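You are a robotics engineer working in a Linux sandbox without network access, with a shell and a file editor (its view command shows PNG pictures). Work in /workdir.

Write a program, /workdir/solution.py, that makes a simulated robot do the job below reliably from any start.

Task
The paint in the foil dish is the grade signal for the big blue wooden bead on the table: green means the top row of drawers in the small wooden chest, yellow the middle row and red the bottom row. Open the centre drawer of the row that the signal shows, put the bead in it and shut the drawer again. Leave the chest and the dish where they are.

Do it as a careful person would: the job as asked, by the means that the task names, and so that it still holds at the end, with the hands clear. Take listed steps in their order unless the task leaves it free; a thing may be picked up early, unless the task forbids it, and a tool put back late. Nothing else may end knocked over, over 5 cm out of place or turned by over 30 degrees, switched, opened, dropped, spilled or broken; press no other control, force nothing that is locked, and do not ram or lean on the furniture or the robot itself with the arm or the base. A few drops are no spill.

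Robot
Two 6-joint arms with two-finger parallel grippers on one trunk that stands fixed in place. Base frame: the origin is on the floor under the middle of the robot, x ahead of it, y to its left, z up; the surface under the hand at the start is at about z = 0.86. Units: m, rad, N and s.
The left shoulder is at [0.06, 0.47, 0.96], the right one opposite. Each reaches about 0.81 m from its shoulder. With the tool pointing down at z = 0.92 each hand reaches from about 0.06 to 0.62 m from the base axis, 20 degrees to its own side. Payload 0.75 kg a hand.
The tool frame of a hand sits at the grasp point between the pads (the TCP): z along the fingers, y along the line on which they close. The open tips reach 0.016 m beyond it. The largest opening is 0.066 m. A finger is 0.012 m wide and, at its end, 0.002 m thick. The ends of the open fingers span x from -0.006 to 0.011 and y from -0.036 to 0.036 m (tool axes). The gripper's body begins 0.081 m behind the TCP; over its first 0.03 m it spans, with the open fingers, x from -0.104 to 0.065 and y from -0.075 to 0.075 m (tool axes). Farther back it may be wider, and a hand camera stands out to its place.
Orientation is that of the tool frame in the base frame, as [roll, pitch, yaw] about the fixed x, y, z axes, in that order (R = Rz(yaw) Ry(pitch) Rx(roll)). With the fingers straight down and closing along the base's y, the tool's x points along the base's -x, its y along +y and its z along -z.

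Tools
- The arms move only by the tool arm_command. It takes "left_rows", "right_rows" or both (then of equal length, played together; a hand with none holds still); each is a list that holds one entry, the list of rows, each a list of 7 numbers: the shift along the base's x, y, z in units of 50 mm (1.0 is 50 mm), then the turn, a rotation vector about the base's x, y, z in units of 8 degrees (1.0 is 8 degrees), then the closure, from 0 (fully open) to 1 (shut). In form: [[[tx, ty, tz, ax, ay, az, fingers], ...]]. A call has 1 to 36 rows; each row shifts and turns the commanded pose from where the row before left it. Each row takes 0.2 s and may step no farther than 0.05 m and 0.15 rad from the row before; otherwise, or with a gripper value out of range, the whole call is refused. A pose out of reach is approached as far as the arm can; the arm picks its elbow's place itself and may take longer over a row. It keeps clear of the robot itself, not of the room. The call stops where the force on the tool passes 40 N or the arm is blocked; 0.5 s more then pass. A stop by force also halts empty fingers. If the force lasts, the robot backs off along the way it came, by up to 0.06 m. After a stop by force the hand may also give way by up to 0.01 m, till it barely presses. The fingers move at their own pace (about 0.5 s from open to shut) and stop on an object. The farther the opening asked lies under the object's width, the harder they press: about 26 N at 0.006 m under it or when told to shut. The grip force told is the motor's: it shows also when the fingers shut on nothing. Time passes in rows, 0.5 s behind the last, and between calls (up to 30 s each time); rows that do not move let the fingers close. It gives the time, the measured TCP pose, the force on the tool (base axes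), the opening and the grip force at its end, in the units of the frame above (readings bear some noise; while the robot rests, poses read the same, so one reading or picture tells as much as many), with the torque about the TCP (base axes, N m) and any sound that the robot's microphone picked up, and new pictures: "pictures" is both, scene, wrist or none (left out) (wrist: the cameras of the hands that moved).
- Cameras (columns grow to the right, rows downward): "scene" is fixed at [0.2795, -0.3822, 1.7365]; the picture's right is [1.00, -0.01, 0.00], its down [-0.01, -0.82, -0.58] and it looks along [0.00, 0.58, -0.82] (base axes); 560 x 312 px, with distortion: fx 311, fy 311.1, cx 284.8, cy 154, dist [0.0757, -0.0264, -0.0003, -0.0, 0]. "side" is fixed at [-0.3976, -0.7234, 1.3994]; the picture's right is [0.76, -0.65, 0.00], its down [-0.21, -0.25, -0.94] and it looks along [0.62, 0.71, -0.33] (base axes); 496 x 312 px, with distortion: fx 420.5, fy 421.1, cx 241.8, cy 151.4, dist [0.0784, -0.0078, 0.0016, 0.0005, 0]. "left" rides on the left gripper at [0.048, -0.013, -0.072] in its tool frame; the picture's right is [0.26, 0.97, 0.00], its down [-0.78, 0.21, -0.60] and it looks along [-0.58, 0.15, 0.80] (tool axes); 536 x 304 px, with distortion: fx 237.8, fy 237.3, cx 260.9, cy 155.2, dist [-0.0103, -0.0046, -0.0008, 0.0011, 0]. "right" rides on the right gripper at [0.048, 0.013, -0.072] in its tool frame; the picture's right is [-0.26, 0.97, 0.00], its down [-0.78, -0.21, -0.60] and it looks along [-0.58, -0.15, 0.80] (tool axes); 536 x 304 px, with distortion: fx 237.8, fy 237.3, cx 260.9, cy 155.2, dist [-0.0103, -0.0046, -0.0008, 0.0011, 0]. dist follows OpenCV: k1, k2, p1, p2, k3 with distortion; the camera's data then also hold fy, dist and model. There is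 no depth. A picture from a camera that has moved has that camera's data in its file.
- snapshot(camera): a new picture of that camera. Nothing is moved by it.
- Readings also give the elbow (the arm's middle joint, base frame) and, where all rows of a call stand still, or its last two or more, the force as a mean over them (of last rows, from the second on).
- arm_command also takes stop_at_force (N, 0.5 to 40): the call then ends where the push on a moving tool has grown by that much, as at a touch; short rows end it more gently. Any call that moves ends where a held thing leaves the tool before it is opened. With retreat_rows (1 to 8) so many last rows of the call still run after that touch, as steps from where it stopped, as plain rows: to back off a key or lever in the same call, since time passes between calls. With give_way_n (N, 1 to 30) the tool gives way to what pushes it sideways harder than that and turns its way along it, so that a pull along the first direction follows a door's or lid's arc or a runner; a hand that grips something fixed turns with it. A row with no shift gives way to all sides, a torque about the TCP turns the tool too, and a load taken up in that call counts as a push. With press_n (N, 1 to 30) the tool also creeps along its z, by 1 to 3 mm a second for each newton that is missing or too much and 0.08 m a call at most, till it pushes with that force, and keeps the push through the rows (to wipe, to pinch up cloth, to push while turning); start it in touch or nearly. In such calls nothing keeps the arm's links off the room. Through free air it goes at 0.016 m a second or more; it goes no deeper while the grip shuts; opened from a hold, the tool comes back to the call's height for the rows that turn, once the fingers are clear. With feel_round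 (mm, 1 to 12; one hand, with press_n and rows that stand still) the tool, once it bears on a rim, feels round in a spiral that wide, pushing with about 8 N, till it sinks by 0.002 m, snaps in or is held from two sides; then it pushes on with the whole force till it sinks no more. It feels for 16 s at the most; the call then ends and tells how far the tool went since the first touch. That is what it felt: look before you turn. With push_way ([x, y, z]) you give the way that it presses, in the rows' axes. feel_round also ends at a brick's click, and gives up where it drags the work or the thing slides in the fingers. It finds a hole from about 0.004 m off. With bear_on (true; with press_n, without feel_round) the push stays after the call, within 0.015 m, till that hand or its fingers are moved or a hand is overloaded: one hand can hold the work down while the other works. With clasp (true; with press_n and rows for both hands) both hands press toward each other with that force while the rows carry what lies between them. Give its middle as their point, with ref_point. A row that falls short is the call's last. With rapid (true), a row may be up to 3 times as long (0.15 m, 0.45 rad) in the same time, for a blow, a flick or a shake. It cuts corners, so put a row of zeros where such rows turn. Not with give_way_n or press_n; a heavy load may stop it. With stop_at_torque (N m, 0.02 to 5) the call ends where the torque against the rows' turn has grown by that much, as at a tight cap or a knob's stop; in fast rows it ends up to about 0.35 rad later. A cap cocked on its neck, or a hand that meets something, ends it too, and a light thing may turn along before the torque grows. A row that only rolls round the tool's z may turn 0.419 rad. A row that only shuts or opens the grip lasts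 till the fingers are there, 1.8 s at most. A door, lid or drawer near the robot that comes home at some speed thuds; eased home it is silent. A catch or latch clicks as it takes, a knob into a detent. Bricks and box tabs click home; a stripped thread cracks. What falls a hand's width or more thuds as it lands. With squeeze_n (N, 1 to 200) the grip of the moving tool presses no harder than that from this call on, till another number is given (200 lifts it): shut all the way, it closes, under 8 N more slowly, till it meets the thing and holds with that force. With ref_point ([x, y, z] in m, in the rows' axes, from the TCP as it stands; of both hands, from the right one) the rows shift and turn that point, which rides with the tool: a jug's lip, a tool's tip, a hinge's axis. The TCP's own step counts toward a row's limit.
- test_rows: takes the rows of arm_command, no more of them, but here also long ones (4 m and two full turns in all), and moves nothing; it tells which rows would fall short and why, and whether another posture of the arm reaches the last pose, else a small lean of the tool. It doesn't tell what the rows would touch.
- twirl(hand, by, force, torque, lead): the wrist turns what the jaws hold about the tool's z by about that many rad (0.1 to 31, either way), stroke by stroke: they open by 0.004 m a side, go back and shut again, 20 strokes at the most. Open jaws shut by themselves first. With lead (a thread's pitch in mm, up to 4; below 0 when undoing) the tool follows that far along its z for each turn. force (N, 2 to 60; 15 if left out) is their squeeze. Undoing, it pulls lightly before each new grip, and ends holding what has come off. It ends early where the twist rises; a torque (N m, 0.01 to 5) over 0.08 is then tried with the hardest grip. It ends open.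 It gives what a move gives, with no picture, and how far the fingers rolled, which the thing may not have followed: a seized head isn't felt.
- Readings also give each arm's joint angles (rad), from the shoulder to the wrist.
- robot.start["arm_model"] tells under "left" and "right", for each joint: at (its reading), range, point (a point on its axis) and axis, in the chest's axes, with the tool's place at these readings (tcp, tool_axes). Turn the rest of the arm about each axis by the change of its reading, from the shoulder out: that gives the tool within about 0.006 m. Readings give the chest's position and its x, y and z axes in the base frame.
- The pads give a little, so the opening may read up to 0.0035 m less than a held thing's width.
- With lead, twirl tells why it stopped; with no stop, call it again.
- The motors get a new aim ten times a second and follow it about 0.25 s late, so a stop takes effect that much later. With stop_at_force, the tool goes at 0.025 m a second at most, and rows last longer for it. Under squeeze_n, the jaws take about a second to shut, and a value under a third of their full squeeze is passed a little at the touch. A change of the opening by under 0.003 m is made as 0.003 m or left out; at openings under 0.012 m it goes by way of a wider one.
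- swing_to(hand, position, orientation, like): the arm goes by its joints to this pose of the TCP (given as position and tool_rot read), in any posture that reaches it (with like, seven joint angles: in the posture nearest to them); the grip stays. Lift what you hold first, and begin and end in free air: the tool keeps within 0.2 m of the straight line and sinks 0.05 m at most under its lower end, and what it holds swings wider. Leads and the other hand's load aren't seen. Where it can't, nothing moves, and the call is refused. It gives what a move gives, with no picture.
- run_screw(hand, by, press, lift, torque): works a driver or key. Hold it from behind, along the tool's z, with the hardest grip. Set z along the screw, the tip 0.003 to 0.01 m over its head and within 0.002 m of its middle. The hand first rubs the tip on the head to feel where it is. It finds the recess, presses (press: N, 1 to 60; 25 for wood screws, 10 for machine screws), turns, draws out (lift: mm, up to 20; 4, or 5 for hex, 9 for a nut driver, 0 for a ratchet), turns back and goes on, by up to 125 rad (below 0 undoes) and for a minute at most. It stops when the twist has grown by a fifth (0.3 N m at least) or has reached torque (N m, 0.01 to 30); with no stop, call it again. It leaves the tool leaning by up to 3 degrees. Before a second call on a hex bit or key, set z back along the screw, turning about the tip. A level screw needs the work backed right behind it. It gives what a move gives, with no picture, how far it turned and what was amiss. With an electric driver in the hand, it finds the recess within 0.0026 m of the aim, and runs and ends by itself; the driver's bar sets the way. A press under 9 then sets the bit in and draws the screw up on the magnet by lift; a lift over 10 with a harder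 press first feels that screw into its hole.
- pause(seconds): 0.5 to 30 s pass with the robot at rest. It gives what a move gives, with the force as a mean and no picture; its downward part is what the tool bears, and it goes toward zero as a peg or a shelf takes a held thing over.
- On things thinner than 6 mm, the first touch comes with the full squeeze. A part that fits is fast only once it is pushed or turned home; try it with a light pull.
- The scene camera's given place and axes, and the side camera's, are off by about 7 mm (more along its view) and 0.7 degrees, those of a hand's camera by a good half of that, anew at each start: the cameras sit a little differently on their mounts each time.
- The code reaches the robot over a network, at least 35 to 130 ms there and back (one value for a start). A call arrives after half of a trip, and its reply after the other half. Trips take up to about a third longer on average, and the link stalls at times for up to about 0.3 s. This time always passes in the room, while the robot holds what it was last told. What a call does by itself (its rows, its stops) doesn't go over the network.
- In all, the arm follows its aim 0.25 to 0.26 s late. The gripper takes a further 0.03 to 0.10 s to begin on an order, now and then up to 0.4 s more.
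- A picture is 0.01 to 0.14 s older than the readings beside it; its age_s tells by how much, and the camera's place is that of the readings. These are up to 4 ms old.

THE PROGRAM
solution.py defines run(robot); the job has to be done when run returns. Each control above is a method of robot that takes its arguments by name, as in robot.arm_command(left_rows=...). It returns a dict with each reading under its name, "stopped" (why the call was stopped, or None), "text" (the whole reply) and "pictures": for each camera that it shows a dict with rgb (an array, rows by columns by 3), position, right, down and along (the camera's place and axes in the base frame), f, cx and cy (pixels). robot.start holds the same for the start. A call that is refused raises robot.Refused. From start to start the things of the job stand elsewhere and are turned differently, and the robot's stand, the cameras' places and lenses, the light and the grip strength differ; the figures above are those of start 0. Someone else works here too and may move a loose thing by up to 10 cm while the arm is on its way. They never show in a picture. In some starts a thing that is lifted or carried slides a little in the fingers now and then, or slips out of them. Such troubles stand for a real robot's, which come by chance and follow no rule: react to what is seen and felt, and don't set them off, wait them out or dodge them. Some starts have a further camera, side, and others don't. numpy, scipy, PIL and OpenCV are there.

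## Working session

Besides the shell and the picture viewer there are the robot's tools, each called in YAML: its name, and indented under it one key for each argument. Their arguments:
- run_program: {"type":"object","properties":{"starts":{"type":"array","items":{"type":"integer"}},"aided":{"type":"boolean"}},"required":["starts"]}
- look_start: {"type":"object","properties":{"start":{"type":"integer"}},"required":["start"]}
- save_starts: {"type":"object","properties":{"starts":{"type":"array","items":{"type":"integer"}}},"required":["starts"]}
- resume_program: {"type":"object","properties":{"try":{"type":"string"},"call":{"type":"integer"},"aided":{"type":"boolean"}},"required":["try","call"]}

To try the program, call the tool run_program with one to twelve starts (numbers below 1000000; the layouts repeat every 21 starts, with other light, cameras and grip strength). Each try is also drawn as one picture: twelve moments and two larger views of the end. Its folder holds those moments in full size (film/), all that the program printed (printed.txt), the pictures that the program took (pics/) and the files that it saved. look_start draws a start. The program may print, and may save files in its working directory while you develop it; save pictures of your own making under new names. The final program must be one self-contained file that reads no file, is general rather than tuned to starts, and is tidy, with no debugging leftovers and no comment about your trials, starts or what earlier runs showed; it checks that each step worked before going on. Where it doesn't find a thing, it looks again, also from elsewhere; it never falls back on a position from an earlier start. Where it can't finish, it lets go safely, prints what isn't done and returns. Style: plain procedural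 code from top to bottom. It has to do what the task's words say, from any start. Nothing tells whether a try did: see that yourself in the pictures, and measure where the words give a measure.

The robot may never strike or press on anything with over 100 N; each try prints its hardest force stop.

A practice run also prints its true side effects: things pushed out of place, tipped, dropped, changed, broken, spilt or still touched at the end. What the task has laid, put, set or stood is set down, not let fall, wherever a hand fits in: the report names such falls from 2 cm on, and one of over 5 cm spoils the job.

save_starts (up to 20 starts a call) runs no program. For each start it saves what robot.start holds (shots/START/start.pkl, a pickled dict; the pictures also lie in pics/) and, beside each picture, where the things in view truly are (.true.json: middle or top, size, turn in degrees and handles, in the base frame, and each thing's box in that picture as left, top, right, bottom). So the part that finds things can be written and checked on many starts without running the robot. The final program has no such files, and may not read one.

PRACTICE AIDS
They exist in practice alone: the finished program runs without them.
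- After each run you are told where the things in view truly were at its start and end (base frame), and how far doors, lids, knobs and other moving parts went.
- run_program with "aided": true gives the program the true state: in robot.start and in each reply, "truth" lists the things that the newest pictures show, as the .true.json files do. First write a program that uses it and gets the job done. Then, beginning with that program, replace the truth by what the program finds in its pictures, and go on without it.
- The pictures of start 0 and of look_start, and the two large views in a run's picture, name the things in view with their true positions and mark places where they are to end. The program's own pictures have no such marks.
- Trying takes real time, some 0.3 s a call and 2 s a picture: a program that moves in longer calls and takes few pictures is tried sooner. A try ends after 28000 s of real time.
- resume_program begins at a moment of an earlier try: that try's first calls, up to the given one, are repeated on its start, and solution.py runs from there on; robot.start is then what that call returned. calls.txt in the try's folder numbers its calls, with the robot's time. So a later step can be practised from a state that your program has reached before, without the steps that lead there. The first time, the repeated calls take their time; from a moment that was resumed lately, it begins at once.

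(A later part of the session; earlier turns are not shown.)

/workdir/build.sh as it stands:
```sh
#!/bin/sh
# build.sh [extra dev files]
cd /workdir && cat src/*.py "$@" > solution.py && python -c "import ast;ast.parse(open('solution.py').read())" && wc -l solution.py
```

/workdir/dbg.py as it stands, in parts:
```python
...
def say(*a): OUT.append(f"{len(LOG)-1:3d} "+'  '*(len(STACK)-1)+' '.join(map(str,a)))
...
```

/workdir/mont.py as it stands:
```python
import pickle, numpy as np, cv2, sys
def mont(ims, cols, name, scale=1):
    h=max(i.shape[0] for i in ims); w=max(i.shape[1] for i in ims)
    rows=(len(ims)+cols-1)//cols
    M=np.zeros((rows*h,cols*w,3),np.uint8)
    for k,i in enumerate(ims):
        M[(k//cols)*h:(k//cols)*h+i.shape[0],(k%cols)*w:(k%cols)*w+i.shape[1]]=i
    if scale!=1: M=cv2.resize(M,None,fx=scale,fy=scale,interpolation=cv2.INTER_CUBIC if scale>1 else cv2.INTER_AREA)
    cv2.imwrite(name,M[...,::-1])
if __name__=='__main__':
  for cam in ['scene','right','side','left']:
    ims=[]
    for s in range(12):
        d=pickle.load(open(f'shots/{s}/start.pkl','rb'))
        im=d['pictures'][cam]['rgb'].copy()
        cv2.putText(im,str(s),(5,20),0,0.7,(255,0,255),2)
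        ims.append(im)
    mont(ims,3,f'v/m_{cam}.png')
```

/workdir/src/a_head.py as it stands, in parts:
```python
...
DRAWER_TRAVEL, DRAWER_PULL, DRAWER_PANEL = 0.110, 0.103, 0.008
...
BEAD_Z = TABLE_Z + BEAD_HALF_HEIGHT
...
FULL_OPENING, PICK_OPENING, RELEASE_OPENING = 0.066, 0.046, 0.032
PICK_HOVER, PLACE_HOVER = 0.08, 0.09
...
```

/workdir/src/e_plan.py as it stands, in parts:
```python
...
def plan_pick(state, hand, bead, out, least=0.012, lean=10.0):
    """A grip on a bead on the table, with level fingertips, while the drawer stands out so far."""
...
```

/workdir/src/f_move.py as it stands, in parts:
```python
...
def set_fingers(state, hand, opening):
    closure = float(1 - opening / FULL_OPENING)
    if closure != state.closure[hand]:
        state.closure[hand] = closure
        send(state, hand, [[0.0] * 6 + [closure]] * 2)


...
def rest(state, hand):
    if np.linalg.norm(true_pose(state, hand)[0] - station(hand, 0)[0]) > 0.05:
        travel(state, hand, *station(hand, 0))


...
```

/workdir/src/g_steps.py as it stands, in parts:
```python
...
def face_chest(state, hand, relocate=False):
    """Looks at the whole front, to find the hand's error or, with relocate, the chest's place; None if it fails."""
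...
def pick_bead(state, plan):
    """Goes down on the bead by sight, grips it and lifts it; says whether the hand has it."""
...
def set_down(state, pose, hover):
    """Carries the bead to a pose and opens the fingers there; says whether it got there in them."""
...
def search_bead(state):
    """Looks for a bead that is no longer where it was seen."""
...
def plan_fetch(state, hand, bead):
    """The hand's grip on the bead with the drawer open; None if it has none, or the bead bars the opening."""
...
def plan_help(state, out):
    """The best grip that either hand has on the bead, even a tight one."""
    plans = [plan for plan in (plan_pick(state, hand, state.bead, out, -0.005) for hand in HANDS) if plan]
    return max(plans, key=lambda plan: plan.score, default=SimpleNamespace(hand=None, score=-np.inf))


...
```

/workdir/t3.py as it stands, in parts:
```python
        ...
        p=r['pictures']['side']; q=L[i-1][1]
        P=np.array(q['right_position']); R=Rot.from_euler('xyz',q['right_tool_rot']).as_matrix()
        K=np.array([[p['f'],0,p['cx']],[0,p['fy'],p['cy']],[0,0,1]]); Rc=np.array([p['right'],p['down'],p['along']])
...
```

```bash
cd /workdir && cat src/g_steps.py; cat dbg.py; cat ed.py tr.sh
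```

```text
# ---------------------------------------------------------------- the steps

def calibrate_cameras(state, views):
    """Finds where each hand's camera truly sits, from the fingers in its pictures."""
    for hand, view in views.items():
        place, axes = state.mount[hand]
        start = make_view(state.robot.start["pictures"][hand], place, axes)
        state.mount[hand] = (fit_mount([moved_view(view, place, axes), start]), axes)
        view.place = view.place + view.axes @ axes.T @ (state.mount[hand][0] - place)


def survey(state):
    """Finds the chest, the dish with its colour and the bead, from more and more places if need be."""
    views = []
    for index in range(1, len(STATIONS)):
        seen = {}
        for hand in HANDS:
            move(state, hand, [station(hand, index)])
            seen[hand] = look(state, hand)
            move(state, hand, [station(hand, 0)])
        if not views:
            calibrate_cameras(state, seen)
            seen.update({hand + " at rest": look(state, hand) for hand in HANDS})
            views += fixed_views(state) + [reported_view(picture) for picture in state.robot.start["pictures"].values()]
        views += seen.values()
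        chest, dish, state.bead = find_chest(views), find_dish(views), find_bead(views, within_reach)
        missing = [name for name, found in (("chest", chest), ("dish", dish), ("bead", state.bead)) if found is None]
        if not missing:
            (state.origin, state.heading), (colour, state.dish) = chest, dish
            state.row = ROW_OF_COLOUR[colour]
            print(f"The paint is {colour}.")
            return
    raise Unfinished(f"no {' and no '.join(missing)} found")


def within_reach(place):
    return place[0] > 0.1 and min(np.linalg.norm(place - SHOULDER * [1, SIDE[hand], 1]) for hand in HANDS) < 0.72


def shut_cells(state):
    return [cell for cell in CELLS if cell != (0, state.row) or not state.out]


def look_at_front(state, hand):
    """A picture with its pose in the chest frame."""
    view = look(state, hand)
    return moved_view(view, to_chest(state, view.place), about_z(-state.heading) @ view.axes)


def adopt(state, hand, view):
    """Takes the error of a hand's readings from the fitted view that its camera has now."""
    axes = about_z(state.heading) @ view.axes @ state.mount[hand][1].T
    place, read_axes = read_pose(state, hand)
    state.shift[hand] = place - (to_base(state, view.place) - axes @ state.mount[hand][0])
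    state.twist[hand] = read_axes @ axes.T


def face_chest(state, hand, relocate=False):
    """Looks at the whole front, to find the hand's error or, with relocate, the chest's place; None if it fails."""
    take_over(state, hand)
    set_fingers(state, hand, FULL_OPENING)
    lead = 0
    for spot, lean in FRONT_SPOTS:
        pose = plan_look(state, hand, spot, lean)
        if pose is None or not travel(state, hand, pose.place, pose.axes):
            continue
        seen = look_at_front(state, hand)
        view = fit_front(seen, shut_cells(state), 0.07)
        if view is None:
            continue
        view, margin = settle_repeats(view, shut_cells(state))
        lead = margin + lead * (np.linalg.norm(view.place - seen.place) < 0.03)
        if relocate:
            turned = about_z(state.heading) @ seen.axes @ view.axes.T
            camera = to_base(state, seen.place)
            state.heading = np.arctan2(turned[1, 0] - turned[0, 1], turned[0, 0] + turned[1, 1])
            state.origin[:2] = (camera - about_z(state.heading) @ view.place)[:2]
        if lead >= 25 or not relocate:
            adopt(state, hand, view)
            return view
    return None


def approach(state, hand, place, axes, back):
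    """Goes to a pose near the chest, finding the hand's error in that attitude from farther back first.

    Gives both views, and the angle by which the way in showed the chest's heading to be off.
    """
    set_fingers(state, hand, FULL_OPENING)
    inward, across = about_z(state.heading).T[:2]
    for distance, spread in ((back, 0.028), (back + 0.04, 0.04), (back + 0.08, 0.05)):
        travel(state, hand, place - distance * inward, axes)
        far = fit_front(look_at_front(state, hand), shut_cells(state), spread)
        if far:
            break
    else:
        raise Unfinished("the chest's front can't be made out")
    adopt(state, hand, far)
    far_shift = state.shift[hand]
    move(state, hand, [(place, axes)], 0.02)
    near = look_at_front(state, hand)
    near = fit_front(near, shut_cells(state), 0.012) or near
    adopt(state, hand, near)
    return far, near, (state.shift[hand] - far_shift) @ across / distance


def grip_knob(state, hand, goal):
    """Takes the knob between the fingers; says whether they have it."""
    plan = plan_knob(state, hand, (state.out, goal))
    if plan is None:
        raise Unfinished("the knob is out of reach")
    before = plan.places[0] + about_z(state.heading) @ [-0.035, 0.0, 0.01]
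    _, near, veer = approach(state, hand, before, plan.axes[0], 0.065)
    state.heading += veer
    adopt(state, hand, near)
    place = knob_place(state, state.out) - true_pose(state, hand)[1] @ KNOB_GRIP
    settle(state, hand, place - 0.025 * about_z(state.heading)[:, 0], 0.003)
    if settle(state, hand, place) < 0.004:
        set_fingers(state, hand, 0.0)
    return holds(state, hand)


def slide_drawer(state, hand, goal):
    """Moves the drawer by its knob till it stands out by goal, and lets go."""
    take_over(state, hand)
    gripped = grip_knob(state, hand, goal)
    inward, across = about_z(state.heading).T[:2]
    start, start_out, aside, stuck = read_pose(state, hand)[0], state.out, 0.0, 0
    way = np.sign(start_out - goal)
    while gripped and stuck < 3 and way * (state.out - goal) > 0.0007:
        left = way * (state.out - goal)
        stride = np.clip(0.6 * left, 0.002, 0.025)
        moved = read_pose(state, hand)[0] - start
        follow = 0.7 * (moved @ across - aside)
        aside += follow
        gripped = nudge(state, hand, way * stride * inward + follow * across, 0.006) and holds(state, hand)
        state.out = start_out - (read_pose(state, hand)[0] - start) @ inward
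        stuck = stuck + 1 if left - way * (state.out - goal) < 0.3 * stride else 0
    set_fingers(state, hand, FULL_OPENING)
    back_off(state, hand, -0.04 * inward)


def measure_drawer(state, views):
    """Takes how far the drawer stands out from the first view that shows it; says whether one does."""
    outs = [out for out in (drawer_out(view, state.row) for view in views if view) if out is not None]
    if outs:
        state.out = outs[0] if outs[0] > 0.002 else 0.0
    return bool(outs)


def look_into_drawer(state, hand):
    """Two views into the open drawer, a slanting and a steep one."""
    take_over(state, hand)
    pose = plan_look(state, hand, (-0.07, 0.0, 0.145 + 0.55 * ROW_Z[state.row]), 4)
    if pose is None:
        raise Unfinished("the hand can't get over the drawer")
    views = approach(state, hand, pose.place, pose.axes, 0.06)[:2]
    measure_drawer(state, views)
    return views


def open_drawer(state, hand):
    """Pulls the drawer out and plans where the bead is to be let go in it."""
    for _ in range(3):
        if state.out < DRAWER_PULL - 0.008:
            slide_drawer(state, hand, DRAWER_PULL)
        views = look_into_drawer(state, hand)
        if state.out >= DRAWER_PULL - 0.008:
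            break
    else:
        raise Unfinished("the drawer doesn't open")
    blue = blue_in_drawer(views, state.row)
    release = plan_release(state, hand, state.out, see_contents(views, state.row, state.out))
    if release and release.axes[:, 0] @ about_z(state.heading)[:, 0] < -0.5:
        views += approach(state, hand, release.place - PLACE_HOVER * release.axes[:, 2], release.axes, 0.06)[:2]
        release = plan_release(state, hand, state.out, see_contents(views, state.row, state.out))
    if release is None:
        raise Unfinished("the bead has no room in the drawer")
    release.error, release.blue = (state.shift[hand], state.twist[hand]), blue
    return release


def shut_drawer(state, hand):
    for attempt in range(4):
        slide_drawer(state, hand, -0.0005 - 0.001 * attempt)
        if measure_drawer(state, [face_chest(state, hand)]) and not state.out:
            return
    raise Unfinished("the drawer doesn't shut")


def sight_bead(state, hand, trust):
    """Places the bead anew from a close look; says whether it was seen.

    Its size in the picture tells its distance only as far as it is trusted: from near, its glossy rim is lost.
    """
    view = look(state, hand)
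    sightings = [sighting for sighting in sight_beads(view)
                 if sighting.roundness > 0.7 and np.linalg.norm(sighting.by_size - state.bead) < 0.14]
    if not sightings:
        return False
    line = max(sightings, key=lambda sighting: sighting.roundness + 5 * sighting.by_size[2]).by_size - view.place
    known, forward = state.bead - view.place, true_pose(state, hand)[1][:, 2]
    if np.linalg.norm(line - known) < 0.02:
        line *= trust + (1 - trust) * (known @ forward) / (line @ forward)
    place = view.place + line
    state.shift[hand] = state.shift[hand] + [0, 0, place[2] - BEAD_Z]
    state.bead = np.array([place[0], place[1], BEAD_Z])
    return True


def pick_bead(state, plan):
    """Goes down on the bead by sight, grips it and lifts it; says whether the hand has it."""
    hand, planned = plan.hand, state.bead
    take_over(state, hand)
    set_fingers(state, hand, PICK_OPENING)
    travel(state, hand, plan.place - PICK_HOVER * plan.axes[:, 2], plan.axes)
    for trust, back, leeway in ((1.0, 0.035, 0), (0.6, 0.008, 0), (0, 0, 0), (0, 0, 1.0), (0, 0, 1.3), (0, 0, 1.8)):
        state.bead_seen = sight_bead(state, hand, trust)
        if not state.bead_seen or np.linalg.norm(state.bead - planned) > 0.015:
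            break
        place, axes = true_pose(state, hand)
        target = state.bead + [0, 0, 0.0005] - axes @ BEAD_GRIP
        if (np.abs((target - place) @ axes) < leeway * np.array([0.003, 0.004, 0.0025])).all():
            set_fingers(state, hand, 0.0)
            state.grip = SimpleNamespace(hand=hand, place=place, axes=axes,
                                         error=(state.shift[hand], state.twist[hand]))
            break
        settle(state, hand, target - back * axes[:, 2], 0.0015 + 0.1 * back, 4)
    height = (state.bead - true_pose(state, hand)[0]) @ plan.axes[:, 2] - BEAD_GRIP[2]
    back_off(state, hand, np.clip(height - PICK_HOVER, -PICK_HOVER, 0) * plan.axes[:, 2])
    return holds(state, hand)


def set_down(state, pose, hover):
    """Carries the bead to a pose and opens the fingers there; says whether it got there in them."""
    hand, forward = pose.hand, pose.axes[:, 2]
    state.shift[hand], state.twist[hand] = pose.error
    travel(state, hand, pose.place - hover * forward, pose.axes)
    for back in (hover, 0.6 * hover, 0.15 * hover, 0.0):
        blocked = holds(state, hand) and settle(state, hand, pose.place - back * forward, 0.002 + 0.03 * back) > 0.008
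        if blocked:
            break
    arrived = holds(state, hand) and not blocked
    if not blocked:
        set_fingers(state, hand, RELEASE_OPENING)
        state.grip = None
    back_off(state, hand, -np.clip((true_pose(state, hand)[0] - pose.place) @ forward + hover, 0, hover) * forward)
    if blocked:
        raise Unfinished("the hand is blocked")
    return arrived


def bead_in_drawer(state, release):
    """Whether there is more blue in the drawer than before."""
    blue = blue_in_drawer(look_into_drawer(state, release.hand), state.row)
    return (blue & (cv2.dilate(release.blue.astype(np.uint8), np.ones((3, 3))) == 0)).sum() >= 6


def search_bead(state):
    """Looks for a bead that is no longer where it was seen."""
    def allowed(place):
        x, y, _ = to_chest(state, place)
        hidden = x > 0 and abs(y) < CHEST_WIDTH / 2 or x > -state.out and abs(y) < GAP_WIDTH / 2 and state.row == 0
        return within_reach(place) and not hidden and np.linalg.norm(place - state.bead) < 0.4

    hands = sorted(HANDS, key=lambda hand: -SIDE[hand] * state.bead[1])
    views = []
    for index in range(1, len(STATIONS)):
        for hand in hands:
            take_over(state, hand)
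            set_fingers(state, hand, FULL_OPENING)
            travel(state, hand, *station(hand, index))
            views += [look(state, hand)] + ([] if views else fixed_views(state))
            found = find_bead(views, allowed)
            if found is not None:
                state.bead, state.bead_seen = found, True
                return True
    return False


def plan_fetch(state, hand, bead):
    """The hand's grip on the bead with the drawer open; None if it has none, or the bead bars the opening."""
    if not state.out:
        knob = plan_knob(state, hand, np.linspace(0, DRAWER_PULL + 0.06, 12))
        boxes = [box_round(to_chest(state, bead), BEAD_RADIUS + 0.015)]
        if knob and room(state, hand_balls(hand, FULL_OPENING), knob.places, knob.axes, boxes).min() < 0.004:
            return None
    return plan_pick(state, hand, bead, state.out or DRAWER_PULL)


def plan_help(state, out):
    """The best grip that either hand has on the bead, even a tight one."""
    plans = [plan for plan in (plan_pick(state, hand, state.bead, out, -0.005) for hand in HANDS) if plan]
    return max(plans, key=lambda plan: plan.score, default=SimpleNamespace(hand=None, score=-np.inf))


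def plan_handover(state, grip, taker):
    """Where before the chest the gripping hand puts the bead so that the taker can fetch it; None if nowhere."""
    nearest = min(state.bead[0], state.dish[0] - DISH_RADIUS + BEAD_RADIUS)
    spots = to_base(state, grid((-0.1, -0.13, -0.16), np.arange(-0.18, 0.19, 0.03), (BEAD_HALF_HEIGHT,)))
    lean = np.degrees(np.arccos(-grip.axes[2, 2]))
    best_score, best = -np.inf, None
    for spot in spots[spots[..., 0] >= nearest]:
        fetch = plan_fetch(state, taker, spot)
        put = fetch and plan_pick(state, grip.hand, spot, state.out, lean=lean)
        if put and fetch.score + put.score > best_score:
            best_score, best, put.bead = fetch.score + put.score, put, spot
    return best


def bring_nearer(state, taker):
    """Moves a bead that the taker can't fetch to a better spot, or shuts the drawer if that is in the way."""
    grip = plan_help(state, state.out)
    cramped = grip.score < 0.008 and plan_help(state, 0.0).score > grip.score + 0.004
    put = None if cramped or grip.hand is None else plan_handover(state, grip, taker)
    if put is None:
        if not state.out:
            raise Unfinished("the bead is out of reach")
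        shut_drawer(state, taker)
        return
    if not state.shift[grip.hand].any():
        face_chest(state, grip.hand)
    if pick_bead(state, grip):
        put.place, put.error = put.place + [0, 0, 0.001], state.grip.error
        state.bead, state.bead_seen = put.bead, set_down(state, put, PICK_HOVER)


def choose_hand(state):
    """The hand that reaches the knob and has the most room in the open drawer."""
    plans = [plan_release(state, hand, DRAWER_PULL, []) for hand in HANDS if plan_knob(state, hand, (0, DRAWER_PULL))]
    plans = [plan for plan in plans if plan]
    if not plans:
        raise Unfinished("the drawer is out of reach")
    return max(plans, key=lambda plan: plan.score).hand


def put_bead_in(state, hand):
    """Opens the drawer and gets the bead into it, wherever the bead has got to meanwhile."""
    release = None
    for _ in range(12):
        if not state.bead_seen and not search_bead(state):
            if not state.out:
                raise Unfinished("the bead is lost")
            shut_drawer(state, hand)
            continue
        fetch = plan_fetch(state, hand, state.bead)
        if fetch is None:
            bring_nearer(state, hand)
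        elif release is None or not state.out:
            release = open_drawer(state, hand)
        elif pick_bead(state, fetch):
            arrived, state.bead_seen = set_down(state, release, PLACE_HOVER), False
            if bead_in_drawer(state, release) or arrived and not search_bead(state):
                state.bead_inside = True
                return
    raise Unfinished("the bead doesn't stay in the fingers")


def clear_hands(state, shut_with=None):
    """After trouble: sets a held bead back on the table, shuts the drawer if asked and takes the hands away."""
    try:
        if state.grip and holds(state, state.grip.hand):
            set_down(state, state.grip, PICK_HOVER)
        for hand in HANDS:
            set_fingers(state, hand, FULL_OPENING)
        if shut_with and state.out:
            shut_drawer(state, shut_with)
        for hand in HANDS:
            rest(state, hand)
    except (Unfinished, state.robot.Refused) as problem:
        print(f"While clearing the hands: {problem}.")


def run(robot):
    state, hand = new_state(robot), None
    for attempts_left in (2, 1, 0):
        try:
            if state.row is None:
                survey(state)
            hand = choose_hand(state)
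            if not face_chest(state, hand, relocate=True):
                raise Unfinished("the chest's front can't be made out")
            if not state.bead_inside:
                put_bead_in(state, hand)
            if state.out:
                shut_drawer(state, hand)
            rest(state, hand)
            print("The bead is in its drawer and the drawer is shut.")
            return
        except (Unfinished, robot.Refused) as problem:
            print(f"Trouble: {problem}.")
            clear_hands(state, None if attempts_left else hand)
    undone = ["the bead is not in its drawer"] * (not state.bead_inside) + ["the drawer is not shut"] * bool(state.out)
    print(f"Not done: {' and '.join(undone) or 'the hands are not clear'}.")

# ---- development logging
import pickle as _pk, time as _tm
np.set_printoptions(precision=1,suppress=True,linewidth=200)
LOG=[]; STACK=['']; EXTRA=[]
class Rec:
    def __init__(s,robot): s.r=robot; s.start=robot.start; s.Refused=robot.Refused; LOG.append(('start',dict(robot.start)))
    def __getattr__(s,n):
        f=getattr(s.r,n)
        def g(**k):
            r=f(**k); LOG.append((STACK[-1],dict(r,args=k,fn=n)))
            notes=[l for l in r['text'].split('\n') if 'heard' in l or 'out of reach' in l]
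            if r.get('stopped') or notes: say('!!',r.get('stopped'),[l[:150] for l in notes])
            if r.get('truth') and r.get('pictures'): truth(r['truth'])
            return r
        return g
LAST={}
def truth(T):
    if isinstance(T,dict): T=T.get('things',[])
    for t in T:
        n=t.get('name','')
        if n in('big bead','small wooden chest') or 'dish' in n:
            p=np.array(t['centre'],float)
            if n in LAST and np.linalg.norm(p-LAST[n])>0.0006: say('   TRUE',n,mm(p),t.get('yaw'),t.get('tilt'))
            if n not in LAST or np.linalg.norm(p-LAST[n])>0.0006: LAST[n]=p
OUT=[]
def say(*a): OUT.append(f"{len(LOG)-1:3d} "+'  '*(len(STACK)-1)+' '.join(map(str,a)))
def mm(x): return (np.array(x)*1000).round(1)
def desc(state,p):
    if not p: return None
    ly=np.degrees(lean_and_yaw(p.hand,p.axes))
    return f"{p.hand} at {mm(to_chest(state,p.place+p.axes@BEAD_GRIP))} lean {np.hypot(*ly[:2]):.0f} toward {np.degrees(np.arctan2(ly[0],-ly[1])):.0f} yaw {ly[2]:.0f} score {p.score*1000:.1f}"
def wrap(name,after=None,push=True):
    f=globals()[name]
    def g(*a,**k):
        if push: say(name); STACK.append(name)
        try: r=f(*a,**k)
        finally:
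            if push: STACK.pop()
        if after:
            t=after(r,*a,**k)
            if t is not None: say('->',name,t)
        return r
    globals()[name]=g
def _front(r,v,*a,**k):
    EXTRA.append((len(LOG)-1,v.place,v.axes,r and r.place,r and r.axes)); return f"{r and r.support}"
wrap('survey',lambda r,s:f"chest {mm(s.origin)} {np.degrees(s.heading):.1f} dish {mm(s.dish)} bead {mm(s.bead)}")
wrap('face_chest',lambda r,s,*a,**k:f"chest {mm(s.origin)} {np.degrees(s.heading):.1f}")
wrap('fit_front',_front,False); wrap('settle_repeats',lambda r,*a:f'{r[0].support} {r[1]}',False)
wrap('adopt',lambda r,s,h,v:f"shift {mm(s.shift[h])} twist {np.degrees(turn_vector(s.twist[h]))}",False)
wrap('grip_knob',lambda r,s,h,g:f"{r} w {opening_of(s,h)} heading {np.degrees(s.heading):.1f}")
wrap('slide_drawer',lambda r,s,*a:f"out {mm(s.out)}")
wrap('drawer_out',lambda r,*a:f"{None if r is None else mm(r)}",False)
wrap('look_into_drawer')
wrap('see_contents',lambda r,*a:(EXTRA.append(('contents',r)),len(r))[1],False)
wrap('plan_release',lambda r,s,*a:f"{desc(s,r)}",False)
wrap('open_drawer'); wrap('shut_drawer'); wrap('bring_nearer'); wrap('clear_hands'); wrap('plan_handover',lambda r,s,*a:f'{desc(s,r)}',False)
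wrap('search_bead',lambda r,s:f"{r} {mm(s.bead)}")
wrap('sight_bead',lambda r,s,h,t:f"{r} {mm(s.bead)} shiftz {mm(s.shift[h][2])} in tool {mm((s.bead-true_pose(s,h)[0])@true_pose(s,h)[1])}",False)
wrap('pick_bead',lambda r,s,p:f"{r} w {opening_of(s,p.hand)} {desc(s,p)}")
wrap('set_down',lambda r,*a:r); wrap('bead_in_drawer',lambda r,*a:r)
wrap('settle',lambda r,s,h,*a:f"miss {mm(r)} lead {mm(s.aim[h][0]-read_pose(s,h)[0])} F {s.reading[h+'_contact_force']}" if r>0.003 else None,False)
_run=run
def run(robot):
    t=_tm.process_time()
    try: _run(Rec(robot))
    finally:
        _pk.dump(LOG,open('log.pkl','wb')); _pk.dump(EXTRA,open('extra.pkl','wb')); open('trace.txt','w').write('\n'.join(OUT)+'\n')
        print('calls',len(LOG),'time',[r['time'] for _,r in LOG if 'time' in r][-1],'cpu',round(_tm.process_time()-t))
def sub(p,a,b):
    s=open(p).read(); assert s.count(a)>=1,(p,a); open(p,'w').write(s.replace(a,b))
def between(p,a,b,new):
    s=open(p).read(); i=s.index(a); j=s.index(b,i) if b else len(s); open(p,'w').write(s[:i]+new+s[j:])
H,B,C,D,P,M,G=['src/'+f for f in('a_head.py','b_cam.py','c_chest.py','d_things.py','e_plan.py','f_move.py','g_steps.py')]
#!/bin/sh
# tr.sh run [from] [to]
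grep -v -e fit_front -e drawer_out -e '> adopt' -e ' grip_knob$' -e ' slide_drawer$' -e 'look_into_drawer$' -e see_contents runs/$1*/trace.txt | cut -c1-140 | sed -n "${2:-1},${3:-200}p"
```

```bash
cd /workdir && ./build.sh dbg.py && ls runs | tail -8
```

```text
1262 solution.py
009_start4
009_start8
010_start12
010_start13
010_start14
010_start15
010_start16
010_start17
```

run_program:
  starts: [13,18,19,20]
  aided: true

```text
start 13: the program ran to its end; ended at 155 s after 88 calls; force stops 0; side effects: none; picture: runs/011_start13/film.png
truly, at the start (base frame, m): blanks drawer middle [0.535, 0.04, 0.949], slid to 0.0 (shut 0.0, open 0.11); big bead middle [0.34, -0.16, 0.868], turned 180.0 degrees; beads drawer middle [0.535, 0.04, 1.013], slid to 0.0 (shut 0.0, open 0.11); pictures drawer middle [0.535, 0.164, 1.013], slid to 0.0 (shut 0.0, open 0.11); badges drawer middle [0.535, -0.084, 1.013], slid to 0.0 (shut 0.0, open 0.11); buttons drawer middle [0.535, 0.164, 0.949], slid to 0.0 (shut 0.0, open 0.11); pegs drawer middle [0.535, -0.084, 0.949], slid to 0.0 (shut 0.0, open 0.11); small wooden chest middle [0.54, 0.04, 0.959], turned 180.0 degrees; spools drawer middle [0.535, 0.04, 0.885], slid to 0.0 (shut 0.0, open 0.11); corks drawer middle [0.535, 0.164, 0.885], slid to 0.0 (shut 0.0, open 0.11); foil dish middle [0.35, -0.34, 0.872], turned 180.0 degrees; erasers drawer middle [0.535, -0.084, 0.885], slid to 0.0 (shut 0.0, open 0.11); glue stick cap middle [0.54, -0.32, 0.943], turned -90.0 degrees; blunt pencil middle [0.558, -0.223, 0.864], turned -91.0 degrees; glue stick middle [0.54, -0.32, 0.904], turned -90.0 degrees; blunt pencil middle [0.578, -0.191, 0.864], turned -97.0 degrees
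truly, at the end (base frame, m): blanks drawer middle [0.535, 0.039, 0.949], slid to 0.0 (shut 0.0, open 0.11); big bead middle [0.539, 0.039, 0.943], turned -130.0 degrees; foil dish middle [0.35, -0.34, 0.872], turned 180.0 degrees; glue stick cap middle [0.54, -0.32, 0.943], turned -90.0 degrees; rubber stamp middle [0.54, -0.42, 0.899], turned -102.0 degrees; pictures drawer middle [0.535, 0.163, 1.013], slid to 0.0 (shut 0.0, open 0.11); glue stick middle [0.54, -0.32, 0.904], turned -90.0 degrees; buttons drawer middle [0.535, 0.163, 0.949], slid to 0.0 (shut 0.0, open 0.11); flower painting middle [0.555, 0.32, 0.86], turned -169.0 degrees
truly, parts that move: blanks drawer slides from 0 (shut) to 110 (open) mm: 0 at the start, 0 to 102.4 on the way, 0 at the end; beads drawer slides from 0 (shut) to 110 (open) mm: 0 at the start, 0 to 0 on the way, 0 at the end; pictures drawer slides from 0 (shut) to 110 (open) mm: 0 at the start, 0 to 0 on the way, 0 at the end; badges drawer slides from 0 (shut) to 110 (open) mm: 0 at the start, 0 to 0 on the way, 0 at the end; buttons drawer slides from 0 (shut) to 110 (open) mm: 0 at the start, 0 to 0 on the way, 0 at the end; pegs drawer slides from 0 (shut) to 110 (open) mm: 0 at the start, 0 to 0 on the way, 0 at the end; spools drawer slides from 0 (shut) to 110 (open) mm: 0 at the start, 0 to 0 on the way, 0 at the end; corks drawer slides from 0 (shut) to 110 (open) mm: 0 at the start, 0 to 0 on the way, 0 at the end
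The paint is yellow.
The bead is in its drawer and the drawer is shut.
calls 89 time 155.0 cpu 44

start 18: the program ran to its end; ended at 156 s after 90 calls; force stops 0; side effects: none; picture: runs/011_start18/film.png
truly, at the start (base frame, m): blanks drawer middle [0.535, 0.04, 0.949], slid to 0.0 (shut 0.0, open 0.11); big bead middle [0.34, -0.16, 0.868], turned 180.0 degrees; badges drawer middle [0.535, -0.084, 1.013], slid to 0.0 (shut 0.0, open 0.11); pictures drawer middle [0.535, 0.164, 1.013], slid to 0.0 (shut 0.0, open 0.11); beads drawer middle [0.535, 0.04, 1.013], slid to 0.0 (shut 0.0, open 0.11); pegs drawer middle [0.535, -0.084, 0.949], slid to 0.0 (shut 0.0, open 0.11); buttons drawer middle [0.535, 0.164, 0.949], slid to 0.0 (shut 0.0, open 0.11); small wooden chest middle [0.54, 0.04, 0.959], turned 180.0 degrees; foil dish middle [0.35, -0.34, 0.872], turned 180.0 degrees; erasers drawer middle [0.535, -0.084, 0.885], slid to 0.0 (shut 0.0, open 0.11); corks drawer middle [0.535, 0.164, 0.885], slid to 0.0 (shut 0.0, open 0.11); spools drawer middle [0.535, 0.04, 0.885], slid to 0.0 (shut 0.0, open 0.11); glue stick cap middle [0.54, -0.32, 0.943], turned -90.0 degrees; blunt pencil middle [0.558, -0.223, 0.864], turned -91.0 degrees; glue stick middle [0.54, -0.32, 0.904], turned -90.0 degrees; blunt pencil middle [0.578, -0.191, 0.864], turned -97.0 degrees
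truly, at the end (base frame, m): blanks drawer middle [0.536, 0.039, 0.949], slid to 0.0 (shut 0.0, open 0.11); big bead middle [0.541, 0.038, 0.943], turned -137.0 degrees; foil dish middle [0.35, -0.34, 0.872], turned 180.0 degrees; glue stick cap middle [0.54, -0.32, 0.943], turned -90.0 degrees; rubber stamp middle [0.54, -0.42, 0.899], turned -102.0 degrees; glue stick middle [0.54, -0.32, 0.904], turned -90.0 degrees; pictures drawer middle [0.535, 0.163, 1.013], slid to 0.0 (shut 0.0, open 0.11); flower painting middle [0.555, 0.32, 0.86], turned -169.0 degrees; buttons drawer middle [0.535, 0.163, 0.949], slid to 0.0 (shut 0.0, open 0.11)
truly, parts that move: blanks drawer slides from 0 (shut) to 110 (open) mm: 0 at the start, 0 to 104.5 on the way, 0 at the end; badges drawer slides from 0 (shut) to 110 (open) mm: 0 at the start, 0 to 0 on the way, 0 at the end; pictures drawer slides from 0 (shut) to 110 (open) mm: 0 at the start, 0 to 0 on the way, 0 at the end; beads drawer slides from 0 (shut) to 110 (open) mm: 0 at the start, 0 to 0 on the way, 0 at the end; pegs drawer slides from 0 (shut) to 110 (open) mm: 0 at the start, 0 to 0 on the way, 0 at the end; buttons drawer slides from 0 (shut) to 110 (open) mm: 0 at the start, 0 to 0 on the way, 0 at the end; erasers drawer slides from 0 (shut) to 110 (open) mm: 0 at the start, 0 to 0 on the way, 0 at the end; corks drawer slides from 0 (shut) to 110 (open) mm: 0 at the start, 0 to 0 on the way, 0 at the end
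The paint is yellow.
The bead is in its drawer and the drawer is shut.
calls 91 time 156.0 cpu 43

start 19: the program ran to its end; ended at 158 s after 93 calls; force stops 0; side effects: none; picture: runs/011_start19/film.png
truly, at the start (base frame, m): blanks drawer middle [0.535, 0.04, 0.949], slid to 0.0 (shut 0.0, open 0.11); big bead middle [0.34, -0.16, 0.868], turned 180.0 degrees; badges drawer middle [0.535, -0.084, 1.013], slid to 0.0 (shut 0.0, open 0.11); pictures drawer middle [0.535, 0.164, 1.013], slid to 0.0 (shut 0.0, open 0.11); beads drawer middle [0.535, 0.04, 1.013], slid to 0.0 (shut 0.0, open 0.11); pegs drawer middle [0.535, -0.084, 0.949], slid to 0.0 (shut 0.0, open 0.11); buttons drawer middle [0.535, 0.164, 0.949], slid to 0.0 (shut 0.0, open 0.11); small wooden chest middle [0.54, 0.04, 0.959], turned 180.0 degrees; erasers drawer middle [0.535, -0.084, 0.885], slid to 0.0 (shut 0.0, open 0.11); foil dish middle [0.35, -0.34, 0.872], turned 180.0 degrees; corks drawer middle [0.535, 0.164, 0.885], slid to 0.0 (shut 0.0, open 0.11); spools drawer middle [0.535, 0.04, 0.885], slid to 0.0 (shut 0.0, open 0.11); glue stick cap middle [0.54, -0.32, 0.943], turned -90.0 degrees; blunt pencil middle [0.558, -0.223, 0.864], turned -91.0 degrees; glue stick middle [0.54, -0.32, 0.904], turned -90.0 degrees; blunt pencil middle [0.578, -0.191, 0.864], turned -97.0 degrees
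truly, at the end (base frame, m): blanks drawer middle [0.536, 0.039, 0.949], slid to 0.0 (shut 0.0, open 0.11); big bead middle [0.532, 0.038, 0.943], turned -136.0 degrees; foil dish middle [0.35, -0.34, 0.872], turned 180.0 degrees; glue stick cap middle [0.54, -0.32, 0.943], turned -90.0 degrees; rubber stamp middle [0.54, -0.42, 0.899], turned -102.0 degrees; glue stick middle [0.54, -0.32, 0.904], turned -90.0 degrees; pictures drawer middle [0.535, 0.163, 1.013], slid to 0.0 (shut 0.0, open 0.11); flower painting middle [0.555, 0.32, 0.86], turned -169.0 degrees; wooden plaque middle [0.56, -0.54, 0.864], turned 180.0 degrees
truly, parts that move: blanks drawer slides from 0 (shut) to 110 (open) mm: 0 at the start, 0 to 105 on the way, 0 at the end; badges drawer slides from 0 (shut) to 110 (open) mm: 0 at the start, 0 to 0 on the way, 0 at the end; pictures drawer slides from 0 (shut) to 110 (open) mm: 0 at the start, 0 to 0 on the way, 0 at the end; beads drawer slides from 0 (shut) to 110 (open) mm: 0 at the start, 0 to 0 on the way, 0 at the end; pegs drawer slides from 0 (shut) to 110 (open) mm: 0 at the start, 0 to 0 on the way, 0 at the end; buttons drawer slides from 0 (shut) to 110 (open) mm: 0 at the start, 0 to 0 on the way, 0 at the end; erasers drawer slides from 0 (shut) to 110 (open) mm: 0 at the start, 0 to 0 on the way, 0 at the end; corks drawer slides from 0 (shut) to 110 (open) mm: 0 at the start, 0 to 0 on the way, 0 at the end
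The paint is yellow.
The bead is in its drawer and the drawer is shut.
calls 94 time 157.5 cpu 39

start 20: the program ran to its end; ended at 163 s after 92 calls; force stops 0; side effects: none; picture: runs/011_start20/film.png
truly, at the start (base frame, m): blanks drawer middle [0.535, 0.04, 0.949], slid to 0.0 (shut 0.0, open 0.11); big bead middle [0.34, -0.16, 0.868], turned -180.0 degrees; badges drawer middle [0.535, -0.084, 1.013], slid to 0.0 (shut 0.0, open 0.11); pictures drawer middle [0.535, 0.164, 1.013], slid to 0.0 (shut 0.0, open 0.11); beads drawer middle [0.535, 0.04, 1.013], slid to 0.0 (shut 0.0, open 0.11); pegs drawer middle [0.535, -0.084, 0.949], slid to 0.0 (shut 0.0, open 0.11); foil dish middle [0.35, -0.34, 0.872], turned -180.0 degrees; buttons drawer middle [0.535, 0.164, 0.949], slid to 0.0 (shut 0.0, open 0.11); glue stick cap middle [0.54, -0.32, 0.943], turned -90.0 degrees; small wooden chest middle [0.54, 0.04, 0.959], turned -180.0 degrees; erasers drawer middle [0.535, -0.084, 0.885], slid to 0.0 (shut 0.0, open 0.11); glue stick middle [0.54, -0.32, 0.904], turned -90.0 degrees; corks drawer middle [0.535, 0.164, 0.885], slid to 0.0 (shut 0.0, open 0.11); blunt pencil middle [0.558, -0.222, 0.864], turned -91.0 degrees; spools drawer middle [0.535, 0.04, 0.885], slid to 0.0 (shut 0.0, open 0.11); blunt pencil middle [0.578, -0.191, 0.864], turned -97.0 degrees
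truly, at the end (base frame, m): blanks drawer middle [0.535, 0.04, 0.949], slid to 0.0 (shut 0.0, open 0.11); big bead middle [0.536, 0.04, 0.943], turned -119.0 degrees; foil dish middle [0.35, -0.34, 0.872], turned -180.0 degrees; glue stick cap middle [0.54, -0.32, 0.943], turned -90.0 degrees; rubber stamp middle [0.54, -0.42, 0.899], turned -102.0 degrees; pictures drawer middle [0.535, 0.164, 1.013], slid to 0.0 (shut 0.0, open 0.11); glue stick middle [0.54, -0.32, 0.904], turned -90.0 degrees; buttons drawer middle [0.535, 0.164, 0.949], slid to 0.0 (shut 0.0, open 0.11); flower painting middle [0.555, 0.32, 0.86], turned -169.0 degrees; wooden plaque middle [0.56, -0.54, 0.864], turned -180.0 degrees
truly, parts that move: blanks drawer slides from 0 (shut) to 110 (open) mm: 0 at the start, 0 to 102.4 on the way, 0 at the end; badges drawer slides from 0 (shut) to 110 (open) mm: 0 at the start, 0 to 0 on the way, 0 at the end; pictures drawer slides from 0 (shut) to 110 (open) mm: 0 at the start, 0 to 0 on the way, 0 at the end; beads drawer slides from 0 (shut) to 110 (open) mm: 0 at the start, 0 to 0 on the way, 0 at the end; pegs drawer slides from 0 (shut) to 110 (open) mm: 0 at the start, 0 to 0 on the way, 0 at the end; buttons drawer slides from 0 (shut) to 110 (open) mm: 0 at the start, 0 to 0 on the way, 0 at the end; erasers drawer slides from 0 (shut) to 110 (open) mm: 0 at the start, 0 to 0 on the way, 0 at the end; corks drawer slides from 0 (shut) to 110 (open) mm: 0 at the start, 0 to 0 on the way, 0 at the end
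The paint is yellow.
The bead is in its drawer and the drawer is shut.
calls 93 time 162.6 cpu 46
```

View /workdir/runs/011_start13/film.png

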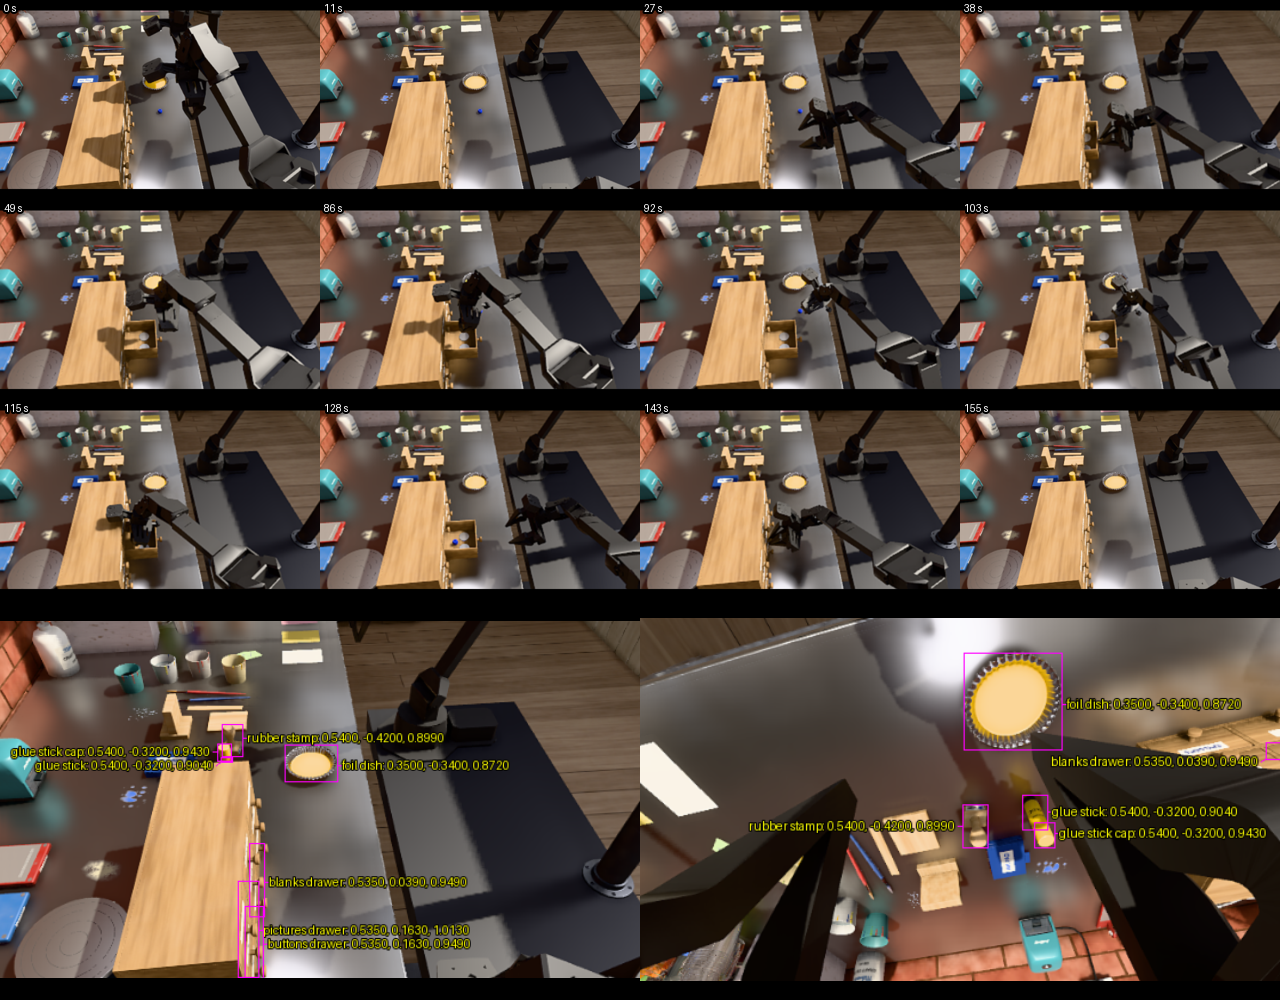

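```bash
cd /workdir && ./tr.sh 011_start13; grep -h -e settle_repeats -e '> survey' -e TRUE runs/011*/trace.txt | cut -c1-120
```

```text
  0 survey
 10 -> survey chest [455.  40. 860.] 0.0 dish [ 352. -354.  870.] bead [ 344.4 -172.1  868. ]
 10 -> plan_release left at [-48.   0.  89.] lean 16 toward 0 yaw -0 score 8.3
 10 -> plan_release right at [-44.  18.  86.] lean 24 toward 45 yaw 15 score 5.0
 10 face_chest
 12   -> settle_repeats 262 56
 12 -> face_chest chest [463.5  46.3 860. ] 1.5
 12 open_drawer
 21     -> grip_knob True w 0.0168 heading 0.0
 30   -> slide_drawer out 102.8
 32        TRUE small wooden chest [540.  39. 959.] -180.0 0
 34   -> plan_release left at [-27.8  -0.   86. ] lean 20 toward 0 yaw 0 score 7.9
 38   -> plan_release left at [-27.8  -0.   86. ] lean 20 toward 0 yaw 0 score 7.9
 38 pick_bead
 41   -> sight_bead True [ 333.4 -151.4  868. ] shiftz 9.0 in tool [16.1  3.8 76.1]
 42 -> pick_bead False w 0.0456 left at [-119.3 -218.3    8. ] lean 39 toward -50 yaw -50 score 20.0
 42 pick_bead
 44   -> sight_bead True [ 334.1 -152.3  868. ] shiftz 8.0 in tool [-2.9  0.6 93.3]
 47   -> sight_bead True [ 335.4 -153.2  868. ] shiftz 7.9 in tool [ 2.6  1.1 47.2]
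 50   -> sight_bead True [ 336.3 -153.2  868. ] shiftz 8.3 in tool [ 2.6  1.3 19.3]
 52   -> sight_bead True [ 336.3 -153.1  868. ] shiftz 8.2 in tool [ 2.8  0.4 11.8]
 54 -> pick_bead True w 0.0183 left at [-130.3 -197.6    8. ] lean 33 toward -50 yaw -50 score 21.9
 54 set_down
 63 -> set_down True
 63 bead_in_drawer
 66        TRUE big bead [436.  39. 943.] -130.0 0
 68 -> bead_in_drawer True
 68 shut_drawer
 76     -> grip_knob True w 0.0168 heading 0.3
 85   -> slide_drawer out -0.2
 85   face_chest
 87        TRUE big bead [539.  39. 943.] -130.0 0
 87     -> settle_repeats 211 27
 87   -> face_chest chest [463.5  46.3 860. ] 0.3
 10 -> survey chest [455.  40. 860.] 0.0 dish [ 352. -354.  870.] bead [ 344.4 -172.1  868. ]
 12   -> settle_repeats 262 56
 32        TRUE small wooden chest [540.  39. 959.] -180.0 0
 66        TRUE big bead [436.  39. 943.] -130.0 0
 87        TRUE big bead [539.  39. 943.] -130.0 0
 87     -> settle_repeats 211 27
 10 -> survey chest [455.1  26.1 860. ] 3.0 dish [ 364. -354.  870.] bead [ 348.8 -169.3  868. ]
 12   -> settle_repeats 286 78
 67        TRUE big bead [436.  38. 943.] -137.0 0
 89        TRUE big bead [541.  38. 943.] -137.0 0
 89        TRUE small wooden chest [541.  39. 959.] -180.0 0
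 89     -> settle_repeats 243 45
 10 -> survey chest [455.  30. 860.] 0.0 dish [ 336. -350.  870.] bead [ 328.6 -151.6  868. ]
 12   -> settle_repeats 313 86
 35        TRUE big bead [ 528.    8. 1007.] 180.0 0
 37      TRUE big bead [ 340. -160.  868.] 180.0 0
 67        TRUE big bead [426.  39. 943.] -136.0 0
 92        TRUE big bead [532.  38. 943.] -136.0 0
 92        TRUE small wooden chest [541.  39. 959.] -180.0 0
 92     -> settle_repeats 251 38
 10 -> survey chest [475.  40. 860.] 0.0 dish [ 352. -338.  870.] bead [ 348.6 -157.1  868. ]
 12   -> settle_repeats 297 53
 41      TRUE big bead [ 307. -200.  868.] 177.0 0
 69        TRUE big bead [433.  40. 943.] -119.0 0
 91        TRUE big bead [536.  40. 943.] -119.0 0
 91     -> settle_repeats 261 42
```

```bash
cd /workdir && cat lib.py | head -40; cat > t30.py <<'E'
import time,sys
exec(open('/dev/stdin').read()) if False else None
import glob
src=''.join(open(f).read() for f in sorted(glob.glob('src/*.py')))
exec(src)
row=int(sys.argv[1])
st=SimpleNamespace(origin=np.array([.465,.04,.86]),heading=0.0,dish=np.array([.35,-.34,.87]),row=row,out=DRAWER_PULL,bead=None)
ys=np.arange(-0.04,-0.285,-0.02)
print('     ',' '.join(f'{y*1000:9.0f}' for y in ys))
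for x in np.arange(0.44,0.23,-0.02):
    line=[]
    for y in ys:
        st.bead=np.array([x,y,BEAD_Z])
        f=plan_fetch(st,'left',st.bead)
        if f: line.append(f'L{f.score*1000:3.0f}     '); continue
        g=plan_help(st,st.out); g0=plan_help(st,0.0)
        line.append(f'{(g.hand or "-")[0]}{max(g.score,-.099)*1000:3.0f}/{(g0.hand or "-")[0]}{max(g0.score,-.099)*1000:3.0f}')
    print(f'{x*1000:5.0f}',' '.join(line),flush=True)
E
time python t30.py 1
```

```text
import pickle,sys,glob,json,time
exec(''.join(open(f).read() for f in sorted(glob.glob('src/*.py'))))
from mont import mont
np.set_printoptions(precision=3,suppress=True,linewidth=200)
def load(run): return pickle.load(open(glob.glob(f'runs/{run}*/log.pkl')[0],'rb'))
def pose_of(r,h): return np.array(r[h+'_position']),Rotation.from_euler('xyz',r[h+'_tool_rot']).as_matrix()
def mount_of(L,h):
    st=L[0][1]; p,R=pose_of(st,h); c=reported_view(st['pictures'][h]); m=(R.T@(c.place-p),R.T@c.axes)
    vs=[make_view(r['pictures'][h],*m) for t,r in L if h in r.get('pictures',{}) and r.get(h+'_width',0)>0.064][:2]
    return fit_mount(vs),m[1]
def hview(r,h,m,shift=np.zeros(3),twist=np.eye(3)):
    p,R=pose_of(r,h); p=p-shift; R=twist.T@R
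    return make_view(r['pictures'][h],p+R@m[0],R@m[1])
            -40       -60       -80      -100      -120      -140      -160      -180      -200      -220      -240      -260      -280
  440 r-13/l  2 r-12/l -3 r -4/r -1 r -3/r -3 r -2/r -2 r  7/r  7 r 10/r 10 r 15/r 15 r 21/r 21 r 23/r 23 r 25/r 25 r 25/r 25 r 14/r 14
  420 r -8/l 16 r -3/l 10 r  4/r 10 r 10/r 10 r 15/r 15 r 16/r 16 r 16/r 16 r 21/r 21 r 27/r 27 r 27/r 27 r 23/r 23 r 15/r 15 r  5/r  5
  400 r -5/l 21 r 10/l 20 r 16/r 18 r 18/r 20 r 20/r 21 r 21/r 21 r 22/r 22 r 27/r 27 r 29/r 29 r 28/r 28 r 22/r 22 r  3/r  3 r -2/r -2
  380 r  0/r 24 r 16/r 25 L  2      L  6      L  3      L  9      L  9      L  1      r 29/r 29 r 28/r 28 r 22/r 22 r  2/r  2 r -2/r -2
  360 r 11/l 28 L  1      L 11      L 17      L 14      L 20      L 16      L  9      L  3      r 28/r 28 r 22/r 22 r  2/r  2 r -2/r -2
  340 L 10      L 14      L 22      L 22      L 21      L 22      L 21      L 15      L  9      r 28/r 28 r 22/r 22 r  2/r  2 r -2/r -2
  320 L 21      L 25      L 26      L 25      L 24      L 24      L 22      L 20      L 15      r 28/r 28 r 22/r 22 r  2/r  2 r -2/r -2
  300 L 24      L 28      L 28      L 27      L 26      L 25      L 23      L 21      L 15      L  3      r 22/r 22 r  3/r  3 r -2/r -2
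  280 L 28      L 29      L 29      L 28      L 27      L 25      L 24      L 22      L 20      L  9      r 27/r 27 r 17/r 17 r  7/r  7
  260 L 29      L 29      L 29      L 28      L 27      L 26      L 24      L 22      L 21      L 15      r 29/r 29 r 27/r 27 r 18/r 18
  240 L 29      L 30      L 29      L 29      L 27      L 26      L 25      L 23      L 21      L 15      L  3      r 30/r 30 r 30/r 30
real	0m24.965s
user	0m25.017s
sys	0m0.051s
```

```bash
cd /workdir && cat > p_move.py <<'E'

# ---- dev: the right hand displaces the bead first
TARGETS=[(0.42,-0.20),(0.35,-0.245),(0.42,-0.10),(0.39,-0.23)]
def _index():
    import os
    try:
        n=int(open('/tmp/dev_counter').read())
        open('/tmp/dev_counter','w').write(str(n+1)); return n
    except Exception as e:
        print('no counter',e); return None
_put=put_bead_in; _done=[]
def put_bead_in(state,hand):
    if not _done:
        _done.append(1)
        n=_index()
        if n is None: n=int(abs(state.robot.start['right_position'][0])*1e4)
        tgt=np.array([*TARGETS[n%len(TARGETS)],BEAD_Z]); say('DEV target',tgt*1000); print('DEV target',tgt*1000)
        old=state.bead.copy()
        face_chest(state,'right')
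        for _ in range(4):
            if not state.bead_seen: search_bead(state)
            if pick_bead(state,plan_pick(state,'right',state.bead,0.0,-0.005)): break
        lean=np.degrees(np.arccos(-state.grip.axes[2,2]))
        put=plan_pick(state,'right',tgt,0.0,0.003,lean); put.error=state.grip.error
        set_down(state,put,PICK_HOVER); rest(state,'right')
        state.bead=old; state.shift['right']=np.zeros(3); state.twist['right']=np.eye(3); set_fingers(state,'right',FULL_OPENING)
        say('DEV done')
    return _put(state,hand)
E
echo 0 > /tmp/dev_counter; ./build.sh dbg.py p_move.py
```

```text
1290 solution.py
```

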